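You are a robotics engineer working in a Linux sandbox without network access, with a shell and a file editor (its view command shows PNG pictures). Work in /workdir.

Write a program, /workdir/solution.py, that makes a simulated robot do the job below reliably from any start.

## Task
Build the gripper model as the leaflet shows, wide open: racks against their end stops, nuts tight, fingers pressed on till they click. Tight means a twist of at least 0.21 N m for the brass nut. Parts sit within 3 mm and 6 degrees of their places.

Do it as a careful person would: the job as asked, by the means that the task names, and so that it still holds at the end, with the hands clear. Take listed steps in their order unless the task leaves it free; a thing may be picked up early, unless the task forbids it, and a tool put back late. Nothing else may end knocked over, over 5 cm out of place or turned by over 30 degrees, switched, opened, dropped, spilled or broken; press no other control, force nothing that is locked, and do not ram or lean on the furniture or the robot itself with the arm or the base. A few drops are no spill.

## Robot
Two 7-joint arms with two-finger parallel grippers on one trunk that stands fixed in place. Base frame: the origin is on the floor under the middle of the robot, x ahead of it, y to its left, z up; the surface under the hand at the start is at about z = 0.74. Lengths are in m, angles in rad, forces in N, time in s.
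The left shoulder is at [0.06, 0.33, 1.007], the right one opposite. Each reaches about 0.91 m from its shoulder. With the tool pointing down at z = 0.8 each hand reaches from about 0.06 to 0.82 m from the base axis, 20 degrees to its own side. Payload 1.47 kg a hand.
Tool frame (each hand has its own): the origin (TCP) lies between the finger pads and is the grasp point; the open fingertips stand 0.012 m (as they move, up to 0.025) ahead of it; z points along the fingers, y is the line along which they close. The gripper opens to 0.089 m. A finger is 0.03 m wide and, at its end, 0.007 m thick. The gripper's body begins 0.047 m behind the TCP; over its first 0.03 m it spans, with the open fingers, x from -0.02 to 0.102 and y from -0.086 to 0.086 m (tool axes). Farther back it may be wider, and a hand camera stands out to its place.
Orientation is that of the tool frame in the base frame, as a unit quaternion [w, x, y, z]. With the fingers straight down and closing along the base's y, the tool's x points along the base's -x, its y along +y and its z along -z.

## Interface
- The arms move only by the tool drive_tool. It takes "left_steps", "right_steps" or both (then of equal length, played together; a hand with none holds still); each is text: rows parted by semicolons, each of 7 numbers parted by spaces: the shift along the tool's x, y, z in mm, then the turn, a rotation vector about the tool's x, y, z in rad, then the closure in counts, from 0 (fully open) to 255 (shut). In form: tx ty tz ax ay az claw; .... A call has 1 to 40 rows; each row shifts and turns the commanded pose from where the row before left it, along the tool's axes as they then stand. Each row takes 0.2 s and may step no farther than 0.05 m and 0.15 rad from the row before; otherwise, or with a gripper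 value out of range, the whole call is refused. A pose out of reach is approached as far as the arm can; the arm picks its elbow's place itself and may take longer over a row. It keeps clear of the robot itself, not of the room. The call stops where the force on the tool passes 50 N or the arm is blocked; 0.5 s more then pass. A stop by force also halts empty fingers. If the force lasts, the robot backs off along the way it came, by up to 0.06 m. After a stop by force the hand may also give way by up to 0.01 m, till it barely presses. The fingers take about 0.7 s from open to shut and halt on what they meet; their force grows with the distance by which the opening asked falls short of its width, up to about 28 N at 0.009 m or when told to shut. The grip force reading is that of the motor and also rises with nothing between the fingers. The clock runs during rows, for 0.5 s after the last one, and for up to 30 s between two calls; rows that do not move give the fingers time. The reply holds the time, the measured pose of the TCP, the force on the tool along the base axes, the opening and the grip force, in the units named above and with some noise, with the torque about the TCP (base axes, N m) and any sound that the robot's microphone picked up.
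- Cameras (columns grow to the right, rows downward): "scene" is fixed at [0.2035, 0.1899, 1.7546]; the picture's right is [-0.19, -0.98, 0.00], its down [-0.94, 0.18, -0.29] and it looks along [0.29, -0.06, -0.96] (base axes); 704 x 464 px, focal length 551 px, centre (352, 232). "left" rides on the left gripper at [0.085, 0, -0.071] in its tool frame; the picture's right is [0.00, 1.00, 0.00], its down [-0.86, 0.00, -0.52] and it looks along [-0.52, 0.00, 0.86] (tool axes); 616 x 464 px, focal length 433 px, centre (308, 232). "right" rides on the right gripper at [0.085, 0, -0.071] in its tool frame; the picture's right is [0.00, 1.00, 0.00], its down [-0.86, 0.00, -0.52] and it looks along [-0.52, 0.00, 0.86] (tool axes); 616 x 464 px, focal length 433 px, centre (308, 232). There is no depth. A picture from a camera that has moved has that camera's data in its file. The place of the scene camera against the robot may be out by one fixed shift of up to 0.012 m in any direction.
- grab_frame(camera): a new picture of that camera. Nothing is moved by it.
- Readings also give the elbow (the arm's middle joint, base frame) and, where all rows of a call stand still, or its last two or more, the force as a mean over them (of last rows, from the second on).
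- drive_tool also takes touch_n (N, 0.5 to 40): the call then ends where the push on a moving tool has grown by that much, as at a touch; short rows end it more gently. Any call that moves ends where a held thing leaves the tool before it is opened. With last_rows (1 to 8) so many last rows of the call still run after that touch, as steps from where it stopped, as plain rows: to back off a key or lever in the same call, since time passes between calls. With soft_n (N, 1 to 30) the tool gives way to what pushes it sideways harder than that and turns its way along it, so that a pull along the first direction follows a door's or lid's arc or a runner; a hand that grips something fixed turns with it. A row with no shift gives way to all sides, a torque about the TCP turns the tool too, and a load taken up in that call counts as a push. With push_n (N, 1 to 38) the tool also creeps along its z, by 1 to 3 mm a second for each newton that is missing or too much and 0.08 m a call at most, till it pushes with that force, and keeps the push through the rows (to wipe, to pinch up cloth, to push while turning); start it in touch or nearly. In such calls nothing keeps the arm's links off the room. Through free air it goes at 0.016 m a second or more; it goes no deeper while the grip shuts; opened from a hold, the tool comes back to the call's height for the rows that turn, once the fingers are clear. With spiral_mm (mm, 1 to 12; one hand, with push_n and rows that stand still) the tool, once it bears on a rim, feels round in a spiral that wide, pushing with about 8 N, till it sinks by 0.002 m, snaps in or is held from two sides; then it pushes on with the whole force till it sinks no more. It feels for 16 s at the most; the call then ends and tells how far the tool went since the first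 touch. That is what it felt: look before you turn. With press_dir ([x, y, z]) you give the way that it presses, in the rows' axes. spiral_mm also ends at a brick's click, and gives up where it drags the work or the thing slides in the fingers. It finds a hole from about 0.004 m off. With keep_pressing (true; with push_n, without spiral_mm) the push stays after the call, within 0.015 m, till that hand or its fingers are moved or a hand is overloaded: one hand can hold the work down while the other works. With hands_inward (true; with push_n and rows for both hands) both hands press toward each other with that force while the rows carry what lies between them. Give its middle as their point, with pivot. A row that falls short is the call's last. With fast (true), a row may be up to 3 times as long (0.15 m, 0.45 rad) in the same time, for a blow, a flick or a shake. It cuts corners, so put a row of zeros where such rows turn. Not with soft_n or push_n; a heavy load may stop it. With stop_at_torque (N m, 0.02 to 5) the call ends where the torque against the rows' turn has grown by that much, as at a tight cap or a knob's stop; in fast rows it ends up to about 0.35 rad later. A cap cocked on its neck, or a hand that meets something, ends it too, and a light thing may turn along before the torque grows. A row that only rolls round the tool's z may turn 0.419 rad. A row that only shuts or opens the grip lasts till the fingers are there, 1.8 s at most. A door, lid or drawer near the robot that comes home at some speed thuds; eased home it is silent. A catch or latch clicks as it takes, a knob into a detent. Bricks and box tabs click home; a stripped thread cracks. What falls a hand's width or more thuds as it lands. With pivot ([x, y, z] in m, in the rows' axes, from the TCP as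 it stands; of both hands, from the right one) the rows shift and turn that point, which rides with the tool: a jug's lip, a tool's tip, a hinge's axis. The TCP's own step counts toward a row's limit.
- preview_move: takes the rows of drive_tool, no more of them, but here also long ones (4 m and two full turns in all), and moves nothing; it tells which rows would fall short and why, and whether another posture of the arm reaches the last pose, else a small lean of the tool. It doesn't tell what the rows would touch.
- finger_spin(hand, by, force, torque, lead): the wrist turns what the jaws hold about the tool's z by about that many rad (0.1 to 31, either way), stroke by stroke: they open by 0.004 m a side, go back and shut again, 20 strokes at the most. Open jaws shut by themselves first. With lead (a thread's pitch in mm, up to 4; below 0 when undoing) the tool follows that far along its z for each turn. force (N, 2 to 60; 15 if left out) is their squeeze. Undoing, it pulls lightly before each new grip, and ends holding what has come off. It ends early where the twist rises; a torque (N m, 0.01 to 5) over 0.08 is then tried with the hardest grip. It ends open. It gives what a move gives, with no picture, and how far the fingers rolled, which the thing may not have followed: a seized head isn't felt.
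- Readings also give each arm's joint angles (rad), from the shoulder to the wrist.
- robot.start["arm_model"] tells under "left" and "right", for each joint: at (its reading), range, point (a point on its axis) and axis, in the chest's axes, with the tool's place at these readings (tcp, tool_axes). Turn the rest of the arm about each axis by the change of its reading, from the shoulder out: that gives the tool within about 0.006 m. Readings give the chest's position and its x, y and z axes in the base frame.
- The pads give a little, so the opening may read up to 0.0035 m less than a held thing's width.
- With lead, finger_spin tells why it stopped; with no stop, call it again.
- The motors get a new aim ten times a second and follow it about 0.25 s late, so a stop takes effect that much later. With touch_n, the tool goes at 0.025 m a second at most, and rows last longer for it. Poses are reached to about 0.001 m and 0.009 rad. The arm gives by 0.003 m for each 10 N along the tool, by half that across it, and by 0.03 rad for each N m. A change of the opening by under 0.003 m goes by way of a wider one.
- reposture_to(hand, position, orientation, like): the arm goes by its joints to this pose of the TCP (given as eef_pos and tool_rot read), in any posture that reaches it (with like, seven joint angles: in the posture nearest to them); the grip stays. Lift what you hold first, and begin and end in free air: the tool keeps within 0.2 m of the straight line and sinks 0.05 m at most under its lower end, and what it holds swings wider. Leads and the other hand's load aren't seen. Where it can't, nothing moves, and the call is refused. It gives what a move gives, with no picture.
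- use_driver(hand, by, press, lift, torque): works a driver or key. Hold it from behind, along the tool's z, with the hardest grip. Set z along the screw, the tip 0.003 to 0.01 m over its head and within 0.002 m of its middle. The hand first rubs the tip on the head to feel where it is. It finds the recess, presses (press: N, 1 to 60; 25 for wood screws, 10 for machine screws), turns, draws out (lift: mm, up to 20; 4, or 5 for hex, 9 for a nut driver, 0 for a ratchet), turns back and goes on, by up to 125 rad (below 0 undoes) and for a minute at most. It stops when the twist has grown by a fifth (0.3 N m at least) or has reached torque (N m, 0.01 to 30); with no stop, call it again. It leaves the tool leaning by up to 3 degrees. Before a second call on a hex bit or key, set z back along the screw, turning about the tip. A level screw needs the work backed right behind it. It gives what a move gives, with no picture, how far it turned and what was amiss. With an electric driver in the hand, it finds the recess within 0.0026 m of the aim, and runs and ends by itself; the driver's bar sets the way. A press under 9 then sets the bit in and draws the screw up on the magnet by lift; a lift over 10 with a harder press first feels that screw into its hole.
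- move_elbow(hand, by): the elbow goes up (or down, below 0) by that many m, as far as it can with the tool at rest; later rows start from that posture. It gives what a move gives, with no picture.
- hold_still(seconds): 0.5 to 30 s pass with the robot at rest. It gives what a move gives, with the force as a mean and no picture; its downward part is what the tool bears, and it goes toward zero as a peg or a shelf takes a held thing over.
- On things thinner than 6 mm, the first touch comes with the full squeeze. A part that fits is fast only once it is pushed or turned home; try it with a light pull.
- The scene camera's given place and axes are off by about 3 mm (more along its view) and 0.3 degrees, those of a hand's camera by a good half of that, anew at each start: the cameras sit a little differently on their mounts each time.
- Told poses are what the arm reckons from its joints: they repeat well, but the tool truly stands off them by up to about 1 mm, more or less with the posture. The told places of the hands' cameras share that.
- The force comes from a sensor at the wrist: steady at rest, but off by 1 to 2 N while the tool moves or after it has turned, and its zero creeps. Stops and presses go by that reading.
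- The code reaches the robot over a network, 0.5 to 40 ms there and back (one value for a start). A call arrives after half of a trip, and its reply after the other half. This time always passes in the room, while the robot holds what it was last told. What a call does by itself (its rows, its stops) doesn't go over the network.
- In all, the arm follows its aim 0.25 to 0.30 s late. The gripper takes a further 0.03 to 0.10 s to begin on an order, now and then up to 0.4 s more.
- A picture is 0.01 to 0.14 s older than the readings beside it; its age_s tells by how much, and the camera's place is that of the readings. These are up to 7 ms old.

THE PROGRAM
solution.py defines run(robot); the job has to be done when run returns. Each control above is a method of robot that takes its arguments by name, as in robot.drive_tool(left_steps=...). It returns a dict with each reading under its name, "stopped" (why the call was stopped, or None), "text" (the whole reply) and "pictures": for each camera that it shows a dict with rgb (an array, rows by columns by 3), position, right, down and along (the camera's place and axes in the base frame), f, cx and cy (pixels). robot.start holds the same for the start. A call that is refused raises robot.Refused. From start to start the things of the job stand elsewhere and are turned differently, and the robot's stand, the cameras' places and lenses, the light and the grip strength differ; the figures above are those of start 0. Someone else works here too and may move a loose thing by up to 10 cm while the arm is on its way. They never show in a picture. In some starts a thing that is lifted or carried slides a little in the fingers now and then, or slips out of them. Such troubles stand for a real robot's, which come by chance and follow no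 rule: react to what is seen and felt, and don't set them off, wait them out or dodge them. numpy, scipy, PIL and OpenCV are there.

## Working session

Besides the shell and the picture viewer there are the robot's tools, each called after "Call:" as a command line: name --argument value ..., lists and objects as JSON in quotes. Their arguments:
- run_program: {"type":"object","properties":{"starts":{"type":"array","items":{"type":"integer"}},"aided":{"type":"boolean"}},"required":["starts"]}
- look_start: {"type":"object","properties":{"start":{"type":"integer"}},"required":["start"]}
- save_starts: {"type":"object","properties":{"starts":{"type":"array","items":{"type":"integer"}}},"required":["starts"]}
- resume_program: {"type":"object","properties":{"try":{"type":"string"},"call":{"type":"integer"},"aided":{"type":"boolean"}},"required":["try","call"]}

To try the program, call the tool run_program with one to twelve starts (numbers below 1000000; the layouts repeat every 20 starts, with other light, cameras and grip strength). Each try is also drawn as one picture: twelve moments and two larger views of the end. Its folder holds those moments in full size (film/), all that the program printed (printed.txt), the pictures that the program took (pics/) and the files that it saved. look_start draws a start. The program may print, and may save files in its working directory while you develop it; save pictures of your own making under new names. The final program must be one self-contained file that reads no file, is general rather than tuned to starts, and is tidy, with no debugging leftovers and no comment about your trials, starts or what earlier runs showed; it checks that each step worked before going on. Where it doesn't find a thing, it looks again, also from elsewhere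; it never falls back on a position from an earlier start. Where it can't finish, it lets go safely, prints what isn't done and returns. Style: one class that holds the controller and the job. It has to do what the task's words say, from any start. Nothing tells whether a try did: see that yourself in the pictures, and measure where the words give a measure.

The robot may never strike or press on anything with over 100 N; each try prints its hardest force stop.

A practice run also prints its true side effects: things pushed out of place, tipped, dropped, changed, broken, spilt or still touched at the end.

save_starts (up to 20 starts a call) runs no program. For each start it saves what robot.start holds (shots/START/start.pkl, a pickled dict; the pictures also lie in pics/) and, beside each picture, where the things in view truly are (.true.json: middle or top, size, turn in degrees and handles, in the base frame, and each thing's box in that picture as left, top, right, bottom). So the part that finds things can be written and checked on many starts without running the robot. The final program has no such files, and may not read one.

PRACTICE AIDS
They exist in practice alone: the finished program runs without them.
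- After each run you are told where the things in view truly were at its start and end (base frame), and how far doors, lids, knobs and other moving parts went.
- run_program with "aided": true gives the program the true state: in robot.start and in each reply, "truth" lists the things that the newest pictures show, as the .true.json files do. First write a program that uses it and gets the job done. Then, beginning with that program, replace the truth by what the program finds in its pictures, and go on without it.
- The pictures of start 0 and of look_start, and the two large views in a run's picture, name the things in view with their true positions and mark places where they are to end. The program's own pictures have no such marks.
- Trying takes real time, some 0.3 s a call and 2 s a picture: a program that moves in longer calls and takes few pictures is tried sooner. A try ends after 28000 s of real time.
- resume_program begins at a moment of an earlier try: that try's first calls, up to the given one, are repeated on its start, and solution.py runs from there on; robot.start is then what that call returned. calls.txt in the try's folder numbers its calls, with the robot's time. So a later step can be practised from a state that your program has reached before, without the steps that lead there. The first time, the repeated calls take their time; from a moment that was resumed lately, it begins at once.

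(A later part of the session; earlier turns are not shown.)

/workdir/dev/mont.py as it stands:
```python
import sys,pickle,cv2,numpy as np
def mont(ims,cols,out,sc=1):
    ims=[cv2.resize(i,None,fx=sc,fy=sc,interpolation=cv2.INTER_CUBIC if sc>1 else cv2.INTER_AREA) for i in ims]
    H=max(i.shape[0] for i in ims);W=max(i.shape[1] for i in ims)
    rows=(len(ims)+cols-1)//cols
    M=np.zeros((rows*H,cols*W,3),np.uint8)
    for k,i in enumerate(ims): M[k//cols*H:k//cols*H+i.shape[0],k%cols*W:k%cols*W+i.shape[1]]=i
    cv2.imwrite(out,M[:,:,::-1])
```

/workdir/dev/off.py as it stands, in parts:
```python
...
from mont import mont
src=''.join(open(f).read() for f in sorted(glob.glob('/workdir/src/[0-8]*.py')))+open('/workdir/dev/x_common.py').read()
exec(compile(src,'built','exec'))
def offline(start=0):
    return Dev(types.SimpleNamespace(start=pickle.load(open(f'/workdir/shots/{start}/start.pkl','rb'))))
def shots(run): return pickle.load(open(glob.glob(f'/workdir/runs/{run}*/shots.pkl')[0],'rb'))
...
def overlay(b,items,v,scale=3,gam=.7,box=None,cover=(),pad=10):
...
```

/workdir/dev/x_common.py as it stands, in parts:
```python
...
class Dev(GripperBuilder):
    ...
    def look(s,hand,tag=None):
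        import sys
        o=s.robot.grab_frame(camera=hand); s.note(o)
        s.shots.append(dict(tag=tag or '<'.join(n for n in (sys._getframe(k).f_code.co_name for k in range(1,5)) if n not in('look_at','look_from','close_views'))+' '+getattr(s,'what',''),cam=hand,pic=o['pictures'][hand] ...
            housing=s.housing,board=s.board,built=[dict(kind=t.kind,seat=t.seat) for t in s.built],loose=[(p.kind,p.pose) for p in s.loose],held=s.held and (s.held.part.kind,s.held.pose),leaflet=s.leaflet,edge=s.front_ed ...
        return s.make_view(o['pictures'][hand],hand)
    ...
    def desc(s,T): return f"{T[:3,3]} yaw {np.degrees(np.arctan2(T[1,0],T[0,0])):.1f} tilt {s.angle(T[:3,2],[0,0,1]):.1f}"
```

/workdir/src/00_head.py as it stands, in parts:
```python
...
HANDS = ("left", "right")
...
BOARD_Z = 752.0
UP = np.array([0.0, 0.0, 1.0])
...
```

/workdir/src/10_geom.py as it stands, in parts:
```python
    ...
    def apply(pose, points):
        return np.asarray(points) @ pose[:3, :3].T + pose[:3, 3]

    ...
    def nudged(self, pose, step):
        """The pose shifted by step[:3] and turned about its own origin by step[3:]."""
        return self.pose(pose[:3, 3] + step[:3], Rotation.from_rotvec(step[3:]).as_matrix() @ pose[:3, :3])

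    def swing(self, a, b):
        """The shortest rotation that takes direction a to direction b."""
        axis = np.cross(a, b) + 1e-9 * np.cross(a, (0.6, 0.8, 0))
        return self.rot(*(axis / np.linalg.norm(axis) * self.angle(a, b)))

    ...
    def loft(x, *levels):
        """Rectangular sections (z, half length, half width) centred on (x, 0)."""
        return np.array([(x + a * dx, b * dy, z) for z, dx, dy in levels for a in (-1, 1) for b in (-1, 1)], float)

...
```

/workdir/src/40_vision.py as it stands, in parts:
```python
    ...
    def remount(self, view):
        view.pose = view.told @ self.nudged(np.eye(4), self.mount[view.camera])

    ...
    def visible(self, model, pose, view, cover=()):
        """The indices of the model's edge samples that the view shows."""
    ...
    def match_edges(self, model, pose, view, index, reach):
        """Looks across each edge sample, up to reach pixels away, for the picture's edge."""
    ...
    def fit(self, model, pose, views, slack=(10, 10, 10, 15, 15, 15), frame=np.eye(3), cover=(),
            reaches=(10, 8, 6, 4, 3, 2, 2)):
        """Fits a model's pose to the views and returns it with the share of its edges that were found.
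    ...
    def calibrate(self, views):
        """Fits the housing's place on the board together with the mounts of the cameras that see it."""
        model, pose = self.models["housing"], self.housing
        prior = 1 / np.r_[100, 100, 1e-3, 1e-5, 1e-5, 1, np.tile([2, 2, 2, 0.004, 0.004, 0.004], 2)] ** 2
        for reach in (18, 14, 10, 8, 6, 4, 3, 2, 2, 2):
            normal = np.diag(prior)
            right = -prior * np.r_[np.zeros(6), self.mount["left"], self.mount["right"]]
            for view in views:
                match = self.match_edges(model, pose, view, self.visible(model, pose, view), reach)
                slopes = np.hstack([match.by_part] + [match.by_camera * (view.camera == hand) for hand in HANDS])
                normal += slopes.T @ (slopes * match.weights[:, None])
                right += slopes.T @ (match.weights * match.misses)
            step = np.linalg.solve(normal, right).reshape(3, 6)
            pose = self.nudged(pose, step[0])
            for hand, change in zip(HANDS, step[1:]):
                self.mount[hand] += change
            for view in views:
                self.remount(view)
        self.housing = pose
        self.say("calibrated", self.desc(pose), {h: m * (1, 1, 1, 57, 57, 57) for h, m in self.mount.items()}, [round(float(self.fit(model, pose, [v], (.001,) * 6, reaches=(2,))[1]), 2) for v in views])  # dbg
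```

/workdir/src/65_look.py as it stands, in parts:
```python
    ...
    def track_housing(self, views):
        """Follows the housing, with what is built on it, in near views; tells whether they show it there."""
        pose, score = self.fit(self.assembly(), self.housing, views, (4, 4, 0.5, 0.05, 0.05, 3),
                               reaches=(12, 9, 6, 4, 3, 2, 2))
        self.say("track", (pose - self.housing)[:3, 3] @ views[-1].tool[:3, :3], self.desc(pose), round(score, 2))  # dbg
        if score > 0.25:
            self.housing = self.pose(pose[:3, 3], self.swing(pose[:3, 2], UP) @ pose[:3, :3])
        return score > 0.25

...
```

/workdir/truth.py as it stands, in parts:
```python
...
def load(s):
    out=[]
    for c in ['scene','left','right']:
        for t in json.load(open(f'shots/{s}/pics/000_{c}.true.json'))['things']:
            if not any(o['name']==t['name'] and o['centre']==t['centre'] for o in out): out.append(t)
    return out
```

Call:
run_program --starts '[58,41,44,59,40]' --aided true

```text
start 58: the program ran to its end; ended at 211 s after 143 calls; force stops 0; side effects: none; picture: runs/015_start58/film.png
truly, at the start (base frame, m): gripper housing middle [0.483, -0.011, 0.791], turned 175.0 degrees; thrust ring middle [0.357, 0.238, 0.744], turned -41.0 degrees; pinion middle [0.392, 0.122, 0.757], turned 153.0 degrees; cover plate middle [0.678, 0.02, 0.756], turned 160.0 degrees; guide bar middle [0.727, 0.279, 0.75], turned -88.0 degrees; gear rack middle [0.588, 0.26, 0.77], turned -88.0 degrees; finger pad middle [0.547, 0.351, 0.763], turned -168.0 degrees; guide bar middle [0.648, -0.278, 0.759], turned -94.0 degrees; gear rack middle [0.609, -0.159, 0.77], turned 36.0 degrees; finger pad middle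 [0.383, -0.145, 0.751], turned -88.0 degrees; brass nut middle [0.389, 0.332, 0.75], turned 117.0 degrees; gripper finger middle [0.511, 0.311, 0.777], turned -95.0 degrees; brass nut middle [0.374, -0.264, 0.747], turned 40.0 degrees; gripper finger middle [0.517, -0.218, 0.777], turned -122.0 degrees; gripper kit board middle [0.55, 0.05, 0.746], turned -90.0 degrees
truly, at the end (base frame, m): gripper housing middle [0.483, -0.011, 0.791], turned 175.0 degrees; thrust ring middle [0.357, 0.238, 0.744], turned -41.0 degrees; pinion middle [0.392, 0.122, 0.757], turned 153.0 degrees; cover plate middle [0.678, 0.02, 0.756], turned 160.0 degrees; guide bar middle [0.727, 0.279, 0.75], turned -88.0 degrees; gear rack middle [0.588, 0.26, 0.77], turned -88.0 degrees; finger pad middle [0.547, 0.351, 0.763], turned -168.0 degrees; guide bar middle [0.648, -0.278, 0.759], turned -94.0 degrees; gear rack middle [0.609, -0.159, 0.77], turned 36.0 degrees; finger pad middle [0.383, -0.145, 0.751], turned -88.0 degrees; brass nut middle [0.389, 0.332, 0.75], turned 117.0 degrees; gripper finger middle [0.511, 0.311, 0.777], turned -95.0 degrees; brass nut middle [0.374, -0.264, 0.747], turned 40.0 degrees; gripper finger middle [0.517, -0.218, 0.777], turned -122.0 degrees; green t-shirt middle [0.74, -0.493, 0.765], its own corners (two of the hem, then the upper outer ends) [[0.778, -0.507, 0.742], [0.737, -0.458, 0.779], [0.718, -0.386, 0.758], [0.792, -0.598, 0.741]], the middle of its top edge [0.621, -0.44, 0.745], 23% lying open; gripper kit board middle [0.55, 0.05, 0.746], turned -90.0 degrees
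[19] board [548.51  52.06 752.  ] yaw -0.0 tilt 0.0 0.9 0.43
[42] edge -196 leaflet [774.  88. 740.] yaw 8.0 tilt 0.0 0.68
[42] housing [482.42  -9.79 798.  ] yaw 174.6 tilt 0.0 0.78 0.52
[85] calibrated [483.18 -10.78 798.  ] yaw 174.7 tilt 0.0 {'left': array([ 0.82,  0.04,  0.47,  0.34,  0.17, -0.07]), 'right': array([ 0.58, -1.64, -3.43, -0.24,  0.1 , -0.17])} [0.72, 0.58, 0.55, 0.6, 0.46, 0.7, 0.66, 0.63, 0.67, 0.59]
[85] stock [('bar', 0.79), ('pad', 0.77), ('bar', 0.77), ('finger', 0.77), ('cover', 0.75), ('nut', 0.72), ('rack', 0.72), ('pinion', 0.71), ('rack', 0.71), ('nut', 0.7), ('finger', 0.69), ('pad', 0.64), ('ring', 0.59)] missing []
[122] inspect left pad 0.21 [551.07 356.72 774.06] yaw 54.9 tilt 180.0
[128] inspect left nut 0.73 [392.12 332.4  743.89] yaw 18.9 tilt 23.9
[135] inspect left finger 0.78 [510.98 311.78 753.31] yaw -94.4 tilt 0.1
[143] inspect left bar 0.49 [726.27 279.09 756.76] yaw 92.5 tilt 180.0
[151] inspect left rack 0.61 [597.58 300.61 752.7 ] yaw -87.7 tilt 0.1
[159] inspect left ring 0.56 [357.47 238.15 741.  ] yaw 4.1 tilt 0.0
[165] inspect left pinion 0.76 [395.57 122.31 751.11] yaw 6.1 tilt 27.9
[177] inspect right pad 0.66 [ 372.39 -145.98  750.9 ] yaw 92.5 tilt 90.0
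[183] slot [1.   1.01 0.27 0.8 ] 4
[189] inspect right rack 0.5 [ 570.79 -173.95  752.12] yaw 36.6 tilt 0.1
[196] inspect right finger 0.79 [ 517.85 -218.34  752.4 ] yaw -121.4 tilt 0.0
[203] inspect right nut 0.78 [ 374.71 -264.11  740.17] yaw 10.0 tilt 0.0
[210] inspect right bar 0.81 [ 648.55 -276.39  751.76] yaw 86.3 tilt 11.0

start 41: the program ran to its end; ended at 199 s after 131 calls; force stops 0; side effects: none; picture: runs/015_start41/film.png
truly, at the start (base frame, m): gripper housing middle [0.485, 0.048, 0.791], turned -80.0 degrees; thrust ring middle [0.39, 0.268, 0.756], turned 5.0 degrees; pinion middle [0.561, -0.279, 0.756], turned 93.0 degrees; cover plate middle [0.271, 0.158, 0.756], turned 28.0 degrees; guide bar middle [0.463, 0.2, 0.76], turned 22.0 degrees; gear rack middle [0.476, 0.313, 0.77], turned -11.0 degrees; finger pad middle [0.367, 0.11, 0.763], turned 151.0 degrees; guide bar middle [0.271, -0.323, 0.76], turned 88.0 degrees; gear rack middle [0.445, -0.245, 0.77], turned -89.0 degrees; finger pad middle [0.272, -0.05, 0.763], turned -162.0 degrees; brass nut middle [0.293, 0.335, 0.755], turned 3.0 degrees; gripper finger middle [0.376, 0.359, 0.751], turned 172.0 degrees; brass nut middle [0.295, -0.192, 0.759], turned 75.0 degrees; gripper finger middle [0.363, -0.261, 0.777], turned -84.0 degrees; yellow plug middle [0.477, 0.377, 0.746], turned -11.0 degrees; yellow plug middle [0.512, 0.377, 0.746], turned -42.0 degrees
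truly, at the end (base frame, m): gripper housing middle [0.485, 0.048, 0.791], turned -80.0 degrees; thrust ring middle [0.39, 0.268, 0.756], turned 5.0 degrees; pinion middle [0.561, -0.279, 0.756], turned 93.0 degrees; cover plate middle [0.271, 0.158, 0.756], turned 28.0 degrees; guide bar middle [0.463, 0.2, 0.76], turned 22.0 degrees; gear rack middle [0.476, 0.313, 0.77], turned -11.0 degrees; finger pad middle [0.367, 0.11, 0.763], turned 151.0 degrees; guide bar middle [0.271, -0.323, 0.76], turned 88.0 degrees; gear rack middle [0.445, -0.245, 0.77], turned -89.0 degrees; finger pad middle [0.272, -0.05, 0.763], turned -162.0 degrees; brass nut middle [0.293, 0.335, 0.755], turned 3.0 degrees; gripper finger middle [0.376, 0.359, 0.751], turned 172.0 degrees; brass nut middle [0.295, -0.192, 0.759], turned 75.0 degrees; gripper finger middle [0.363, -0.261, 0.777], turned -84.0 degrees; green t-shirt middle [0.59, -0.543, 0.765], its own corners (two of the hem, then the upper outer ends) [[0.628, -0.558, 0.742], [0.588, -0.508, 0.779], [0.568, -0.436, 0.758], [0.642, -0.648, 0.741]], the middle of its top edge [0.471, -0.49, 0.745], 23% lying open; gripper leaflet middle [0.704, -0.021, 0.873], turned -89.0 degrees
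[20] board [400.12  -1.07 752.  ] yaw -0.0 tilt 0.0 0.85 0.47
[42] edge -200 leaflet [610. -26. 740.] yaw 2.0 tilt 0.0 0.73
[42] housing [484.01  49.74 798.  ] yaw 99.7 tilt 0.0 0.81 0.4
[85] calibrated [484.8   48.09 798.  ] yaw 99.3 tilt 0.0 {'left': array([ 2.54, -0.19, -3.29,  0.24, -0.32,  0.12]), 'right': array([-0.35,  0.66,  2.75, -0.02,  0.11,  0.09])} [0.72, 0.63, 0.62, 0.55, 0.54, 0.73, 0.49, 0.57, 0.52, 0.43]
[85] stock [('cover', 0.84), ('finger', 0.79), ('ring', 0.78), ('pinion', 0.78), ('bar', 0.77), ('rack', 0.74), ('pad', 0.71), ('finger', 0.7), ('pad', 0.7), ('nut', 0.68), ('rack', 0.67), ('bar', 0.6), ('nut', 0.59)] missing []
[124] inspect left finger 0.76 [373.23 333.74 751.73] yaw 171.7 tilt 90.0
[131] inspect left nut 0.62 [293.2  326.66 755.73] yaw -177.9 tilt 90.0
[138] inspect left rack 0.64 [439.22 331.52 752.59] yaw -11.0 tilt 0.0
[145] inspect left ring 0.64 [389.93 267.82 752.69] yaw 2.1 tilt 0.0
[151] inspect left bar 0.81 [462.7  199.69 752.57] yaw 22.3 tilt 0.0
[157] inspect left pad 0.3 [365.15 115.17 752.34] yaw 61.7 tilt 0.0
[164] inspect left bar 0.4 [269.94  -1.97 754.88] yaw 89.9 tilt 65.4
[164] TROUBLE the right hand cannot get a close look
[177] inspect right nut 0.79 [ 294.97 -191.69  752.18] yaw 15.5 tilt 0.0
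[184] inspect right rack 0.64 [ 456.05 -204.73  752.17] yaw -89.1 tilt 0.2
[192] inspect right finger 0.82 [ 363.17 -260.71  751.62] yaw -84.2 tilt 0.0
[199] inspect right pinion 0.74 [ 557.55 -278.63  749.12] yaw 3.4 tilt 24.6

start 44: the program ran to its end; ended at 211 s after 140 calls; force stops 0; side effects: none; picture: runs/015_start44/film.png
truly, at the start (base frame, m): gripper housing middle [0.425, 0.05, 0.791], turned -90.0 degrees; thrust ring middle [0.294, 0.028, 0.751], turned -79.0 degrees; pinion middle [0.585, -0.156, 0.76], turned 26.0 degrees; cover plate middle [0.575, -0.245, 0.756], turned -95.0 degrees; guide bar middle [0.349, 0.399, 0.748], turned 171.0 degrees; gear rack middle [0.523, 0.304, 0.77], turned 83.0 degrees; finger pad middle [0.386, 0.26, 0.763], turned 72.0 degrees; guide bar middle [0.389, -0.309, 0.748], turned 27.0 degrees; gear rack middle [0.497, -0.14, 0.77], turned 125.0 degrees; finger pad middle [0.283, -0.031, 0.751], turned -70.0 degrees; brass nut middle [0.313, 0.281, 0.759], turned 19.0 degrees; gripper finger middle [0.353, 0.339, 0.777], turned -23.0 degrees; brass nut middle [0.295, -0.282, 0.75], turned -128.0 degrees; gripper finger middle [0.402, -0.192, 0.777], turned 34.0 degrees; gripper kit board middle [0.45, 0.05, 0.746], turned -90.0 degrees; gripper leaflet middle [0.768, 0.098, 0.873], turned -83.0 degrees
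truly, at the end (base frame, m): gripper housing middle [0.425, 0.05, 0.791], turned -90.0 degrees; thrust ring middle [0.294, 0.028, 0.751], turned -79.0 degrees; pinion middle [0.585, -0.156, 0.76], turned 26.0 degrees; cover plate middle [0.575, -0.245, 0.756], turned -95.0 degrees; guide bar middle [0.349, 0.399, 0.748], turned 171.0 degrees; gear rack middle [0.523, 0.304, 0.77], turned 83.0 degrees; finger pad middle [0.386, 0.26, 0.763], turned 72.0 degrees; guide bar middle [0.389, -0.309, 0.748], turned 27.0 degrees; gear rack middle [0.497, -0.14, 0.77], turned 125.0 degrees; finger pad middle [0.283, -0.031, 0.751], turned -70.0 degrees; brass nut middle [0.313, 0.281, 0.759], turned 19.0 degrees; gripper finger middle [0.353, 0.339, 0.777], turned -23.0 degrees; brass nut middle [0.295, -0.282, 0.75], turned -128.0 degrees; gripper finger middle [0.402, -0.192, 0.777], turned 34.0 degrees; gripper kit board middle [0.45, 0.05, 0.746], turned -90.0 degrees; yellow plug middle [0.527, 0.427, 0.746], turned -11.0 degrees
[20] board [450.66  46.25 752.  ] yaw 0.2 tilt 0.0 0.88 0.49
[42] edge -198 leaflet [676.  84. 740.] yaw 8.0 tilt 0.0 0.83
[42] housing [426.3   49.45 798.  ] yaw 90.2 tilt 0.0 0.76 0.39
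[85] calibrated [425.07  50.66 798.  ] yaw 90.0 tilt 0.0 {'left': array([ 0.23, -1.37, -1.28, -0.38, -0.42,  0.31]), 'right': array([-1.  ,  1.21,  1.88,  0.21,  0.14,  0.09])} [0.72, 0.5, 0.43, 0.57, 0.56, 0.72, 0.41, 0.45, 0.57, 0.57]
[85] stock [('cover', 0.85), ('bar', 0.81), ('bar', 0.8), ('pinion', 0.78), ('rack', 0.75), ('rack', 0.73), ('finger', 0.72), ('nut', 0.72), ('pad', 0.72), ('finger', 0.69), ('nut', 0.68), ('pad', 0.59), ('ring', 0.55)] missing []
[124] inspect left ring 0.27 [664.99 426.74 750.92] yaw 73.5 tilt 90.0
[131] inspect left bar 0.73 [349.35 398.78 756.21] yaw 171.3 tilt 180.0
[138] inspect left finger 0.79 [353.56 338.49 751.63] yaw -23.1 tilt 0.0
[146] inspect left rack 0.62 [507.62 266.02 752.12] yaw 82.8 tilt 0.1
[154] inspect left nut 0.73 [313.57 280.95 751.45] yaw 19.6 tilt 0.0
[161] inspect left pad 0.26 [393.83 261.92 774.1 ] yaw 31.7 tilt 180.0
[172] inspect right pad 0.65 [282.54 -30.51 740.6 ] yaw 109.5 tilt 0.0
[175] slot [0.8 1.1 1.  0.8] 3
[183] inspect right rack 0.58 [ 510.47 -177.7   752.76] yaw 125.2 tilt 0.0
[191] inspect right pinion 0.73 [ 584.44 -154.63  753.07] yaw -3.6 tilt 0.0
[198] inspect right finger 0.79 [ 402.08 -191.13  752.76] yaw 33.5 tilt 0.1
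[205] inspect right nut 0.76 [ 295.8  -278.74  743.78] yaw 19.8 tilt 21.9
[211] inspect right bar 0.78 [ 388.86 -308.44  741.7 ] yaw 26.9 tilt 0.1

start 59: the program ran to its end; ended at 223 s after 146 calls; force stops 0; side effects: none; picture: runs/015_start59/film.png
truly, at the start (base frame, m): gripper housing middle [0.438, 0.138, 0.79], turned 89.0 degrees; thrust ring middle [0.37, -0.074, 0.744], turned 109.0 degrees; pinion middle [0.467, 0.004, 0.76], turned -134.0 degrees; cover plate middle [0.663, 0.148, 0.756], turned -105.0 degrees; guide bar middle [0.689, 0.389, 0.76], turned -142.0 degrees; gear rack middle [0.584, 0.325, 0.77], turned -75.0 degrees; finger pad middle [0.692, 0.002, 0.763], turned 139.0 degrees; guide bar middle [0.554, 0.119, 0.76], turned -101.0 degrees; gear rack middle [0.594, -0.189, 0.77], turned -105.0 degrees; finger pad middle [0.507, -0.136, 0.763], turned -99.0 degrees; brass nut middle [0.409, 0.43, 0.752], turned 37.0 degrees; gripper finger middle [0.468, 0.415, 0.777], turned 38.0 degrees; brass nut middle [0.391, -0.208, 0.753], turned 159.0 degrees; gripper finger middle [0.471, -0.213, 0.777], turned 33.0 degrees; gripper kit board middle [0.55, 0.1, 0.746], turned -90.0 degrees
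truly, at the end (base frame, m): gripper housing middle [0.438, 0.138, 0.79], turned 89.0 degrees; thrust ring middle [0.37, -0.074, 0.744], turned 109.0 degrees; pinion middle [0.467, 0.004, 0.76], turned -134.0 degrees; cover plate middle [0.663, 0.148, 0.756], turned -105.0 degrees; guide bar middle [0.689, 0.389, 0.76], turned -142.0 degrees; gear rack middle [0.584, 0.325, 0.77], turned -75.0 degrees; finger pad middle [0.692, 0.002, 0.763], turned 139.0 degrees; guide bar middle [0.554, 0.119, 0.76], turned -101.0 degrees; gear rack middle [0.594, -0.189, 0.77], turned -105.0 degrees; finger pad middle [0.507, -0.136, 0.763], turned -99.0 degrees; brass nut middle [0.409, 0.43, 0.752], turned 37.0 degrees; gripper finger middle [0.468, 0.415, 0.777], turned 38.0 degrees; brass nut middle [0.391, -0.208, 0.753], turned 159.0 degrees; gripper finger middle [0.471, -0.213, 0.777], turned 33.0 degrees; gripper kit board middle [0.55, 0.1, 0.746], turned -90.0 degrees; green t-shirt middle [0.74, -0.443, 0.765], its own corners (two of the hem, then the upper outer ends) [[0.778, -0.457, 0.742], [0.737, -0.408, 0.779], [0.718, -0.336, 0.758], [0.792, -0.548, 0.741]], the middle of its top edge [0.621, -0.39, 0.745], 23% lying open
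[20] board [549.97  96.04 752.  ] yaw -0.1 tilt 0.0 0.81 0.49
[42] edge -198 leaflet [776. 170. 740.] yaw -2.0 tilt 0.0 0.83
[42] housing [438.01 139.62 798.  ] yaw 89.2 tilt 0.0 0.75 0.39
[85] calibrated [437.64 138.66 798.  ] yaw 89.5 tilt 0.0 {'left': array([-0.1 ,  3.51, -5.71,  0.62, -0.13, -0.12]), 'right': array([ 1.57,  1.21,  1.38,  0.39,  0.2 , -0.1 ])} [0.61, 0.52, 0.52, 0.54, 0.43, 0.59, 0.53, 0.54, 0.6, 0.37]
[85] stock [('cover', 0.82), ('bar', 0.78), ('pinion', 0.77), ('bar', 0.76), ('ring', 0.76), ('finger', 0.76), ('finger', 0.74), ('rack', 0.74), ('rack', 0.72), ('pad', 0.68), ('pad', 0.66), ('nut', 0.61), ('nut', 0.56)] missing []
[124] inspect left nut 0.64 [409.59 425.27 749.71] yaw 6.3 tilt 47.2
[131] inspect left finger 0.8 [467.03 415.1  753.98] yaw 38.1 tilt 0.1
[139] inspect left bar 0.77 [688.31 389.33 754.55] yaw 38.4 tilt 0.0
[146] inspect left rack 0.64 [584.1  367.39 754.01] yaw -75.3 tilt 0.1
[154] inspect left bar 0.81 [553.29 119.7  754.02] yaw 79.1 tilt 0.1
[166] inspect right pinion 0.75 [466.8    4.25 753.05] yaw 16.6 tilt 0.0
[174] inspect right pad 0.66 [691.84   2.81 752.88] yaw 139.4 tilt 0.0
[180] slot [0.8  1.12 1.01 0.8 ] 3
[188] inspect right ring 0.71 [369.73 -74.05 741.27] yaw 1.8 tilt 0.0
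[195] inspect right pad 0.54 [ 495.9  -134.43  763.12] yaw 81.6 tilt 90.0
[202] slot [1.04 1.   1.09 0.8 ] 4
[208] inspect right rack 0.66 [ 615.58 -152.61  752.94] yaw -105.0 tilt 0.0
[216] inspect right nut 0.68 [ 397.19 -207.72  750.02] yaw 26.1 tilt 55.4
[223] inspect right finger 0.78 [ 471.   -212.91  752.46] yaw 32.6 tilt 0.0

start 40: the program ran to its end; ended at 231 s after 152 calls; force stops 0; side effects: none; picture: runs/015_start40/film.png
truly, at the start (base frame, m): gripper housing middle [0.396, 0.054, 0.79], turned 3.0 degrees; thrust ring middle [0.634, 0.168, 0.756], turned -85.0 degrees; pinion middle [0.591, -0.211, 0.76], turned -139.0 degrees; cover plate middle [0.541, 0.149, 0.756], turned -14.0 degrees; guide bar middle [0.315, 0.203, 0.75], turned 96.0 degrees; gear rack middle [0.538, 0.31, 0.77], turned -88.0 degrees; finger pad middle [0.522, 0.436, 0.747], turned 101.0 degrees; guide bar middle [0.564, 0.017, 0.76], turned 173.0 degrees; gear rack middle [0.538, -0.11, 0.77], turned 87.0 degrees; finger pad middle [0.647, -0.133, 0.763], turned -103.0 degrees; brass nut middle [0.351, 0.373, 0.759], turned -122.0 degrees; gripper finger middle [0.469, 0.381, 0.777], turned -148.0 degrees; brass nut middle [0.354, -0.171, 0.759], turned 162.0 degrees; gripper finger middle [0.511, -0.246, 0.765], turned -108.0 degrees; gripper kit board middle [0.5, 0.1, 0.746], turned -90.0 degrees
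truly, at the end (base frame, m): gripper housing middle [0.396, 0.054, 0.79], turned 3.0 degrees; thrust ring middle [0.634, 0.168, 0.756], turned -85.0 degrees; pinion middle [0.591, -0.211, 0.76], turned -139.0 degrees; cover plate middle [0.541, 0.149, 0.756], turned -14.0 degrees; guide bar middle [0.315, 0.203, 0.75], turned 96.0 degrees; gear rack middle [0.538, 0.31, 0.77], turned -88.0 degrees; finger pad middle [0.522, 0.436, 0.747], turned 101.0 degrees; guide bar middle [0.564, 0.017, 0.76], turned 173.0 degrees; gear rack middle [0.538, -0.11, 0.77], turned 87.0 degrees; brass nut middle [0.351, 0.373, 0.759], turned -122.0 degrees; gripper finger middle [0.469, 0.381, 0.777], turned -148.0 degrees; brass nut middle [0.354, -0.171, 0.759], turned 162.0 degrees; gripper finger middle [0.511, -0.246, 0.765], turned -108.0 degrees; green t-shirt middle [0.69, -0.443, 0.765], its own corners (two of the hem, then the upper outer ends) [[0.728, -0.457, 0.742], [0.687, -0.408, 0.779], [0.668, -0.336, 0.758], [0.742, -0.548, 0.741]], the middle of its top edge [0.571, -0.39, 0.745], 23% lying open; gripper kit board middle [0.5, 0.1, 0.746], turned -90.0 degrees; yellow plug middle [0.577, 0.477, 0.746], turned -11.0 degrees
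[20] board [502.3   98.55 752.  ] yaw 0.3 tilt 0.0 0.85 0.34
[42] edge -198 leaflet [704. 166. 740.] yaw 8.0 tilt 0.0 0.74
[42] housing [399.74  54.67 798.  ] yaw 3.6 tilt 0.0 0.72 0.34
[85] calibrated [397.11  53.78 798.  ] yaw 3.0 tilt 0.0 {'left': array([ 0.34,  4.1 , -1.76,  0.76, -0.13,  0.53]), 'right': array([-2.13,  1.05,  1.85, -0.17,  0.38,  0.21])} [0.66, 0.54, 0.51, 0.47, 0.41, 0.41, 0.39, 0.36, 0.48, 0.24]
[85] stock [('cover', 0.79), ('pinion', 0.77), ('bar', 0.73), ('nut', 0.73), ('rack', 0.68), ('ring', 0.68), ('finger', 0.67), ('finger', 0.66), ('nut', 0.64), ('pad', 0.62), ('pad', 0.62), ('rack', 0.61), ('bar', 0.6)] missing []
[124] inspect left pad 0.63 [532.44 436.65 748.61] yaw 31.8 tilt 90.0
[136] slot [0.94 1.03 1.07 0.8 ] 5
[143] inspect left finger 0.78 [468.22 380.74 756.05] yaw -148.9 tilt 0.4
[150] inspect left nut 0.72 [351.11 372.57 755.33] yaw -2.3 tilt 1.7
[157] inspect left rack 0.59 [547.85 349.63 754.44] yaw -88.5 tilt 0.0
[165] inspect left bar 0.62 [307.05 202.48 752.84] yaw 95.9 tilt 90.0
[173] inspect left ring 0.58 [633.9  167.87 755.59] yaw 2.7 tilt 1.4
[186] inspect right bar 0.85 [564.81  16.67 768.47] yaw 173.0 tilt 180.0
[193] inspect right rack 0.61 [ 524.83 -150.21  752.4 ] yaw 86.7 tilt 0.0
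[201] inspect right pad 0.64 [ 658.48 -135.71  763.06] yaw -103.3 tilt 90.0
[210] slot [1.   0.99 1.05 0.8 ] 4
[217] inspect right nut 0.8 [ 354.56 -171.32  752.15] yaw 11.1 tilt 0.0
[224] inspect right pinion 0.75 [ 591.71 -211.54  752.09] yaw 10.1 tilt 0.0
[231] inspect right finger 0.73 [ 511.26 -247.05  740.1 ] yaw -108.7 tilt 0.1
```

```bash
cd /workdir/dev; cat >> off.py <<'E'
def shots_of(run,start): return pickle.load(open(glob.glob(f'/workdir/runs/{run}_start{start}/shots.pkl')[0],'rb'))
def restore(b,s):
    b.board,b.housing,b.leaflet,b.front_edge=s['board'],s['housing'],s['leaflet'],s['edge']; b.board_tone=dict(s['tone'])
    b.built=[Record(**d) for d in s['built']]; b.loose=[Record(kind=k,pose=p) for k,p in s['loose']]
def truths(S):
    T={}
    for s in S:
        for t in s['truth'] or []: T[(t['name'],tuple(t['centre']))]=t
    return list(T.values())
E
cat > c2.py <<'E'
from off import *
b=offline(); ims=[]
def calib(b,views,zs,ts):
    model, pose = b.models["housing"], b.housing
    prior = 1 / np.r_[100, 100, zs, ts, ts, 1, np.tile([2, 2, 2, 0.004, 0.004, 0.004], 2)] ** 2
    for h in HANDS: b.mount[h]=np.zeros(6)
    for v in views: b.remount(v)
    for reach in (18, 14, 10, 8, 6, 4, 3, 2, 2, 2,2,2):
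        normal = np.diag(prior); right = -prior * np.r_[np.zeros(6), b.mount["left"], b.mount["right"]]
        for view in views:
            match = b.match_edges(model, pose, view, b.visible(model, pose, view), reach)
            slopes = np.hstack([match.by_part] + [match.by_camera * (view.camera == hand) for hand in HANDS])
            normal += slopes.T @ (slopes * match.weights[:, None]); right += slopes.T @ (match.weights * match.misses)
        step = np.linalg.solve(normal, right).reshape(3, 6); pose = b.nudged(pose, step[0])
        for hand, change in zip(HANDS, step[1:]): b.mount[hand] += change
        for view in views: b.remount(view)
    print('  ',zs,ts,b.desc(pose),*[m*(1,1,1,57,57,57) for m in b.mount.values()],np.round([b.fit(model,pose,[v],(.001,)*6,reaches=(2,))[1] for v in views],2))
    return pose
for st in (58,41,44,59,40):
    S=shots_of('015',st); C=[s for s in S if s['tag'].startswith('set_up') and s['housing'] is not None]
    print(st,[t for t in truths(S) if 'housing' in t['name']][0]); restore(b,C[0]); V=[view(b,s) for s in C]
    calib(b,V,1e-3,1e-5); calib(b,V,1e-3,1); H=calib(b,V,100,1)
    if st==40: ims=[overlay(b,[(b.models['housing'],H)],v,scale=1.2,box=(60,20,560,440),gam=.6) for v in V[1:4]+V[7:]]
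mont(ims,3,'/workdir/v/a.png',.85)
E
python3 c2.py
```

```text
58 {'name': 'gripper housing', 'centre': [0.483, -0.011, 0.791], 'size': [0.17, 0.132, 0.078], 'yaw': 175.0, 'tilt': 0, 'foot_top_z': [0.752, 0.83]}Traceback (most recent call last):
  File "/workdir/dev/c2.py", line 21, in <module>
    print(st,[t for t in truths(S) if 'housing' in t['name']][0]); restore(b,C[0]); V=[view(b,s) for s in C]
                                                                             ~^^^
IndexError: list index out of range
```

View /workdir/v/a.png

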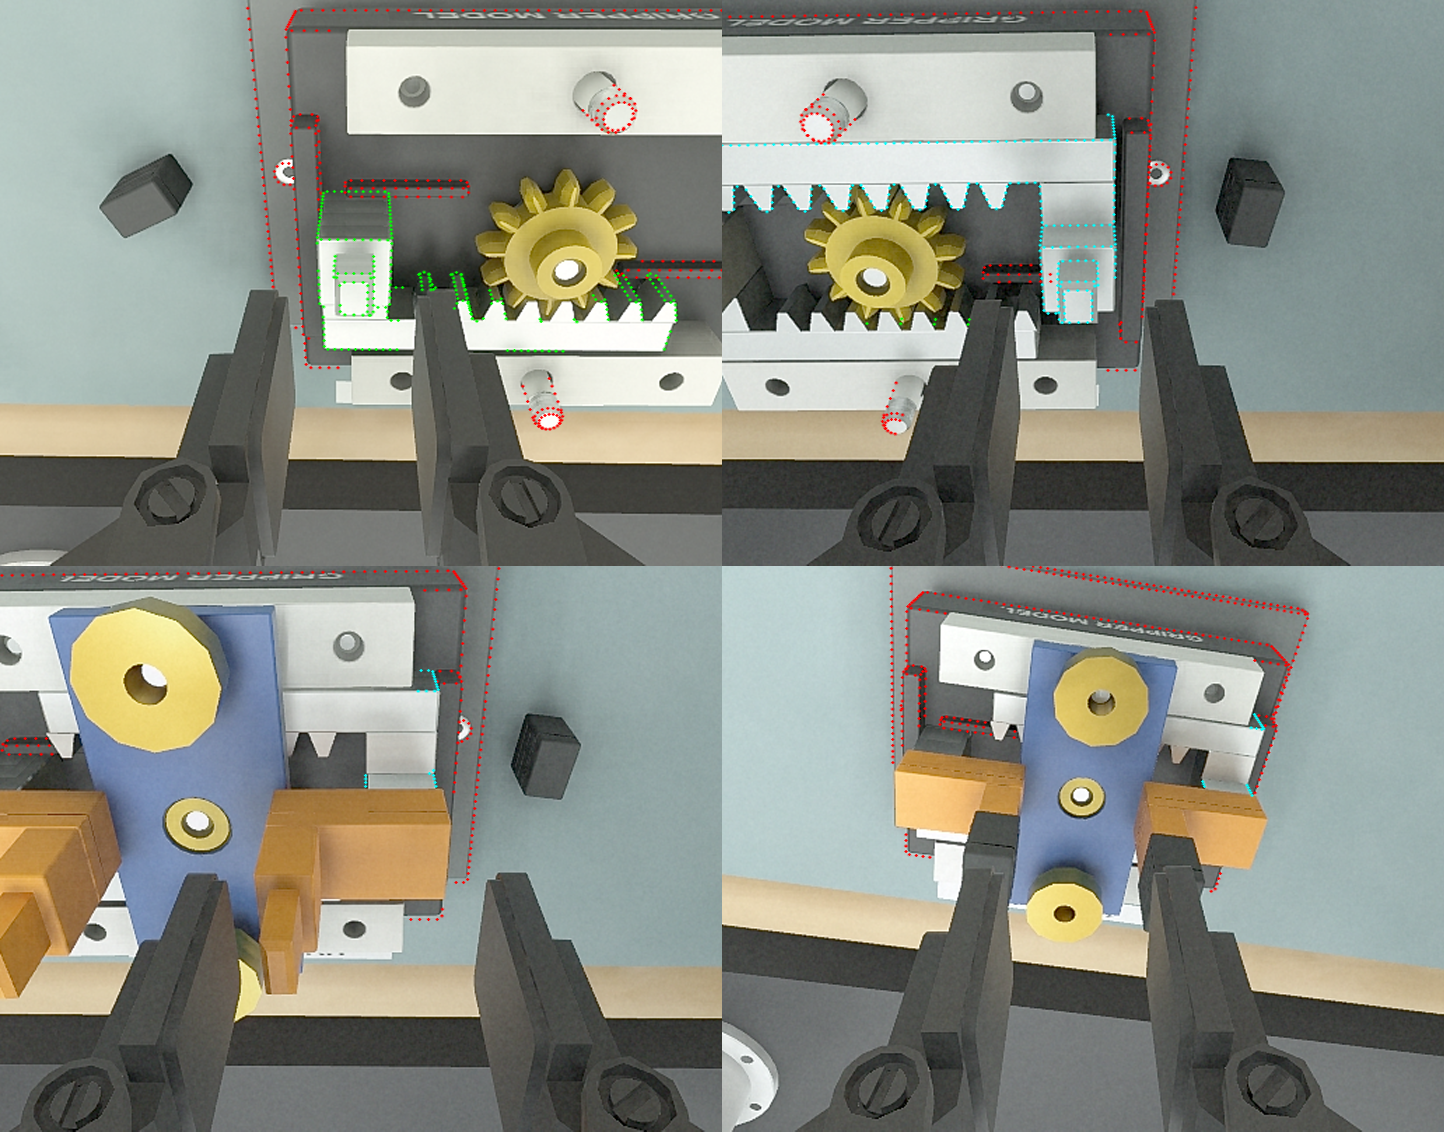

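```bash
cd /workdir/dev; python3 -c "
from off import *
print([(i,s['tag']) for i,s in enumerate(shots_of('015',40))][:24])"; sed -i "s/C=\[s for s in S if .*/C=S[10:20]/" c2.py; python3 c2.py
```

```text
[(0, '<genexpr><look<set_up '), (1, '<genexpr><look<set_up '), (2, '<genexpr><look<survey '), (3, '<genexpr><look<survey '), (4, '<genexpr><look<survey '), (5, '<genexpr><look<survey '), (6, '<genexpr><look<survey '), (7, '<genexpr><look<survey '), (8, '<genexpr><look<survey '), (9, '<genexpr><look<survey '), (10, '<genexpr><look<set_up '), (11, '<genexpr><look<set_up '), (12, '<genexpr><look<set_up '), (13, '<genexpr><look<set_up '), (14, '<genexpr><look<set_up '), (15, '<genexpr><look<set_up '), (16, '<genexpr><look<set_up '), (17, '<genexpr><look<set_up '), (18, '<genexpr><look<set_up '), (19, '<genexpr><look<set_up '), (20, '<genexpr><look pad'), (21, '<genexpr><look pad'), (22, '<genexpr><look pad'), (23, '<genexpr><look pad')]
58 {'name': 'gripper housing', 'centre': [0.483, -0.011, 0.791], 'size': [0.17, 0.132, 0.078], 'yaw': 175.0, 'tilt': 0, 'foot_top_z': [0.752, 0.83]}
   0.001 1e-05 [483.18 -10.77 798.  ] yaw 174.7 tilt 0.0 [ 0.82  0.02  0.47  0.34  0.17 -0.07] [ 0.58 -1.64 -3.43 -0.24  0.1  -0.18] [0.72 0.58 0.55 0.6  0.46 0.7  0.66 0.63 0.67 0.6 ]
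   0.001 1 [483.15 -10.81 798.  ] yaw 174.6 tilt 0.2 [ 0.86 -0.01  0.44  0.33  0.15  0.08] [ 0.66 -1.69 -3.45 -0.25  0.08 -0.03] [0.72 0.62 0.55 0.61 0.45 0.69 0.67 0.63 0.67 0.59]
   100 1 [483.13 -10.81 798.23] yaw 174.6 tilt 0.1 [0.84 0.15 0.23 0.35 0.16 0.03] [ 0.66 -1.54 -3.64 -0.24  0.08 -0.08] [0.73 0.59 0.55 0.61 0.47 0.68 0.68 0.64 0.67 0.58]
41 {'name': 'gripper housing', 'centre': [0.485, 0.048, 0.791], 'size': [0.17, 0.132, 0.078], 'yaw': -80.0, 'tilt': 0, 'foot_top_z': [0.752, 0.83]}
   0.001 1e-05 [484.8  48.1 798. ] yaw 99.3 tilt 0.0 [ 2.56 -0.19 -3.3   0.24 -0.32  0.11] [-0.34  0.66  2.76 -0.02  0.11  0.09] [0.72 0.63 0.63 0.55 0.54 0.73 0.49 0.57 0.51 0.43]
   0.001 1 [484.78  48.08 798.  ] yaw 99.3 tilt 0.1 [ 2.58 -0.25 -3.27  0.23 -0.33  0.15] [-0.33  0.59  2.72 -0.03  0.1   0.12] [0.71 0.64 0.63 0.55 0.54 0.73 0.5  0.57 0.51 0.44]
   100 1 [484.84  48.05 797.38] yaw 99.3 tilt 0.1 [ 2.5  -0.73 -2.72  0.17 -0.31  0.19] [-0.39  0.17  3.2  -0.06  0.11  0.14] [0.7  0.65 0.62 0.56 0.53 0.74 0.51 0.56 0.51 0.48]
44 {'name': 'gripper housing', 'centre': [0.425, 0.05, 0.791], 'size': [0.17, 0.132, 0.078], 'yaw': -90.0, 'tilt': 0, 'foot_top_z': [0.752, 0.83]}
   0.001 1e-05 [425.03  50.66 798.  ] yaw 90.0 tilt 0.0 [ 0.26 -1.48 -1.29 -0.4  -0.43  0.3 ] [-1.01  1.07  1.87  0.18  0.14  0.09] [0.73 0.53 0.43 0.57 0.56 0.72 0.41 0.44 0.57 0.57]
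   0.001 1 [425.03  50.64 798.  ] yaw 90.2 tilt 0.2 [ 0.15 -1.47 -1.27 -0.4  -0.4   0.08] [-1.12  1.17  1.83  0.21  0.17 -0.11] [0.73 0.54 0.4  0.57 0.57 0.71 0.43 0.44 0.57 0.57]
   100 1 [425.07  50.64 797.91] yaw 90.2 tilt 0.2 [ 0.11 -1.46 -1.18 -0.39 -0.39  0.06] [-1.14  1.16  1.93  0.21  0.18 -0.13] [0.73 0.53 0.39 0.57 0.57 0.71 0.43 0.44 0.57 0.57]
59 {'name': 'gripper housing', 'centre': [0.438, 0.138, 0.79], 'size': [0.17, 0.132, 0.078], 'yaw': 89.0, 'tilt': 1, 'foot_top_z': [0.749, 0.83]}
   0.001 1e-05 [437.65 138.65 798.  ] yaw 89.5 tilt 0.0 [-0.15  3.52 -5.68  0.62 -0.12 -0.14] [ 1.52  1.26  1.38  0.4   0.21 -0.12] [0.61 0.52 0.52 0.54 0.43 0.59 0.53 0.54 0.6  0.37]
   0.001 1 [437.38 138.59 798.  ] yaw 89.5 tilt 1.4 [-0.25  2.49 -5.77  0.39 -0.09 -0.14] [ 1.33  0.29  1.6   0.13  0.25 -0.08] [0.68 0.67 0.68 0.54 0.45 0.69 0.67 0.64 0.59 0.37]
   100 1 [437.5  138.65 796.01] yaw 89.5 tilt 1.3 [-0.05  1.01 -4.    0.19 -0.14 -0.14] [ 1.63 -1.46  3.2  -0.09  0.18 -0.13] [0.7  0.62 0.66 0.58 0.53 0.72 0.66 0.64 0.61 0.5 ]
40 {'name': 'gripper housing', 'centre': [0.396, 0.054, 0.79], 'size': [0.17, 0.132, 0.078], 'yaw': 3.0, 'tilt': 1, 'foot_top_z': [0.749, 0.83]}
   0.001 1e-05 [397.12  53.78 798.  ] yaw 3.0 tilt 0.0 [ 0.31  4.04 -1.76  0.73 -0.12  0.52] [-2.13  1.08  1.91 -0.17  0.38  0.19] [0.66 0.55 0.52 0.46 0.41 0.42 0.38 0.37 0.48 0.25]
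   0.001 1 [396.71  53.73 798.  ] yaw 3.0 tilt 1.0 [ 0.39  3.58 -1.57  0.66 -0.14  0.56] [-2.22  0.22  1.26 -0.39  0.4   0.24] [0.74 0.47 0.5  0.56 0.56 0.53 0.44 0.38 0.52 0.3 ]
   100 1 [397.02  53.81 797.32] yaw 3.0 tilt 1.0 [ 0.65  3.08 -1.6   0.6  -0.19  0.57] [-1.94  0.09  2.11 -0.36  0.33  0.22] [0.75 0.55 0.6  0.56 0.55 0.51 0.39 0.29 0.46 0.29]
```

```bash
cd /workdir; python3 - <<'E'
def sub(f,a,b):
    s=open(f).read(); assert s.count(a)==1,(f,a,s.count(a)); open(f,'w').write(s.replace(a,b))
sub('src/40_vision.py','100, 100, 1e-3, 1e-5, 1e-5, 1,','100, 100, 1e-3, 1, 1, 1,')
sub('src/40_vision.py','''            pose = self.nudged(pose, step[0])
''','''            pose = self.nudged(pose, step[0])
            pose[2, 3] += BOARD_Z - self.apply(pose, self.loft(0, (-46, 70, 55)))[:, 2].max()
''')
sub('src/65_look.py','''            self.housing = self.pose(pose[:3, 3], self.swing(pose[:3, 2], UP) @ pose[:3, :3])
''','''            self.housing = pose
''')
sub('src/65_look.py','(4, 4, 0.5, 0.05, 0.05, 3)','(4, 4, 0.5, 0.02, 0.02, 3)')
sub('dev/x_common.py',"tag=tag or '<'.join(n for n in (sys._getframe(k).f_code.co_name for k in range(1,5)) if n not in('look_at','look_from','close_views'))+' '+getattr(s,'what','')","tag=tag or [n for n in [f.name for f in __import__('traceback').extract_stack()][-2::-1] if n not in('look_at','look_from','close_views','look_past')][0]+' '+getattr(s,'what','')")
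E
cd dev; cat > c3.py <<'E'
from off import *
b=offline(); ims=[]
for st in (58,41,44,59,40):
    S=shots_of('015',st); C=S[10:20]; restore(b,C[0]); V=[view(b,s) for s in C]
    b.calibrate(V); pickle.dump((b.mount,b.housing),open(f'/tmp/cal{st}.pkl','wb'))
    for v in V:
        H,sc=b.fit(b.models['housing'],b.housing,[v],(3,3,3,.01,.01,1)); print('    ',v.camera,(H-b.housing)[:3,3],round(sc,2),end=';')
    print()
    if st==40: ims=[overlay(b,[(b.models['housing'],b.housing)],v,scale=1.2,box=(60,20,560,440),gam=.6) for v in V[1:4]+V[7:]]
mont(ims,3,'/workdir/v/a.png',.85)
E
python3 c3.py
```

```text
[0] calibrated [483.18 -10.81 797.8 ] yaw 174.6 tilt 0.2 {'left': array([ 0.86, -0.14,  0.61,  0.32,  0.15,  0.1 ]), 'right': array([ 0.63, -1.84, -3.26, -0.27,  0.08, -0.01])} [0.72, 0.59, 0.56, 0.6, 0.43, 0.7, 0.67, 0.62, 0.67, 0.6]
     right [0.11 0.02 0.38] 0.73;     right [ 0.07 -0.14  0.11] 0.64;     right [ 0.38 -0.06 -0.36] 0.66;     right [ 0.09 -0.05  0.07] 0.6;     right [ 0.37 -0.31  0.27] 0.54;     left [-0.33  0.12  0.4 ] 0.77;     left [-0.15  0.1  -0.18] 0.7;     left [-0.24  0.22 -0.08] 0.65;     left [-0.07  0.    0.12] 0.67;     left [ 0.3  -0.1  -0.36] 0.61;
[0] calibrated [484.79  48.07 797.81] yaw 99.3 tilt 0.1 {'left': array([ 2.55, -0.4 , -3.11,  0.21, -0.32,  0.16]), 'right': array([-0.36,  0.45,  2.84, -0.04,  0.11,  0.12])} [0.71, 0.64, 0.62, 0.56, 0.54, 0.74, 0.5, 0.57, 0.51, 0.45]
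     right [-0.02  0.19  0.48] 0.74;     right [ 0.04  0.32 -0.08] 0.64;     right [0.17 0.36 0.29] 0.68;     right [ 0.16 -0.01 -0.15] 0.57;     right [-0.11  0.28  0.03] 0.58;     left [-0.04 -0.06  0.18] 0.74;     left [-0.11 -0.38  0.59] 0.67;     left [-0.16 -0.27  0.13] 0.61;     left [ 0.04 -0.17 -0.18] 0.54;     left [-0.69  0.05 -0.14] 0.55;
[0] calibrated [425.11  50.65 797.79] yaw 90.1 tilt 0.1 {'left': array([ 0.13, -1.38, -1.13, -0.37, -0.4 ,  0.12]), 'right': array([-1.08,  1.23,  2.  ,  0.23,  0.16, -0.08])} [0.73, 0.49, 0.39, 0.57, 0.56, 0.7, 0.43, 0.46, 0.56, 0.57]
     right [-0.08  0.01  0.41] 0.73;     right [-0.49  0.41 -0.25] 0.6;     right [-0.83  0.39  0.37] 0.58;     right [-0.03  0.06 -0.05] 0.58;     right [-0.24 -0.12  0.43] 0.58;     left [ 0.2  -0.12  0.91] 0.75;     left [ 1.01 -0.08  0.52] 0.71;     left [ 0.6  -0.24 -0.07] 0.57;     left [ 0.21 -0.05  0.03] 0.56;     left [-0.2   0.02  0.11] 0.58;
[0] calibrated [437.44 138.64 796.66] yaw 89.5 tilt 1.4 {'left': array([-0.07,  1.53, -4.56,  0.27, -0.14, -0.15]), 'right': array([ 1.56, -0.97,  2.68, -0.04,  0.2 , -0.13])} [0.71, 0.64, 0.67, 0.57, 0.54, 0.72, 0.66, 0.65, 0.6, 0.42]
     right [-0.15  0.08  0.84] 0.75;     right [-0.02 -0.3   0.2 ] 0.67;     right [0.11 0.24 0.37] 0.71;     right [ 0.28 -0.1  -0.24] 0.59;     right [ 0.22  0.08 -0.32] 0.55;     left [-0.26  0.13  0.53] 0.75;     left [-0.05 -0.01  0.49] 0.7;     left [ 0.    0.05 -0.32] 0.65;     left [ 0.19 -0.04 -0.25] 0.61;     left [-0.29  0.3  -0.46] 0.56;
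[0] calibrated [396.93  53.73 796.79] yaw 3.1 tilt 1.0 {'left': array([ 0.37,  3.03, -0.56,  0.6 , -0.12,  0.44]), 'right': array([-2.18, -0.68,  2.47, -0.49,  0.4 ,  0.07])} [0.73, 0.51, 0.53, 0.56, 0.47, 0.53, 0.4, 0.35, 0.54, 0.35]
     right [ 0.17 -0.06  0.6 ] 0.76;     right [ 0.4  -0.04  0.7 ] 0.62;     right [0.33 0.4  0.3 ] 0.67;     right [-0.64  0.07  0.39] 0.61;     right [ 0.69  0.01 -0.26] 0.58;     left [-0.7  -0.12 -0.87] 0.6;     left [-0.85 -0.32 -0.01] 0.58;     left [-1.    0.07 -0.44] 0.54;     left [-0.04 -0.02 -0.25] 0.56;     left [-0.04 -0.38 -1.28] 0.56;
```

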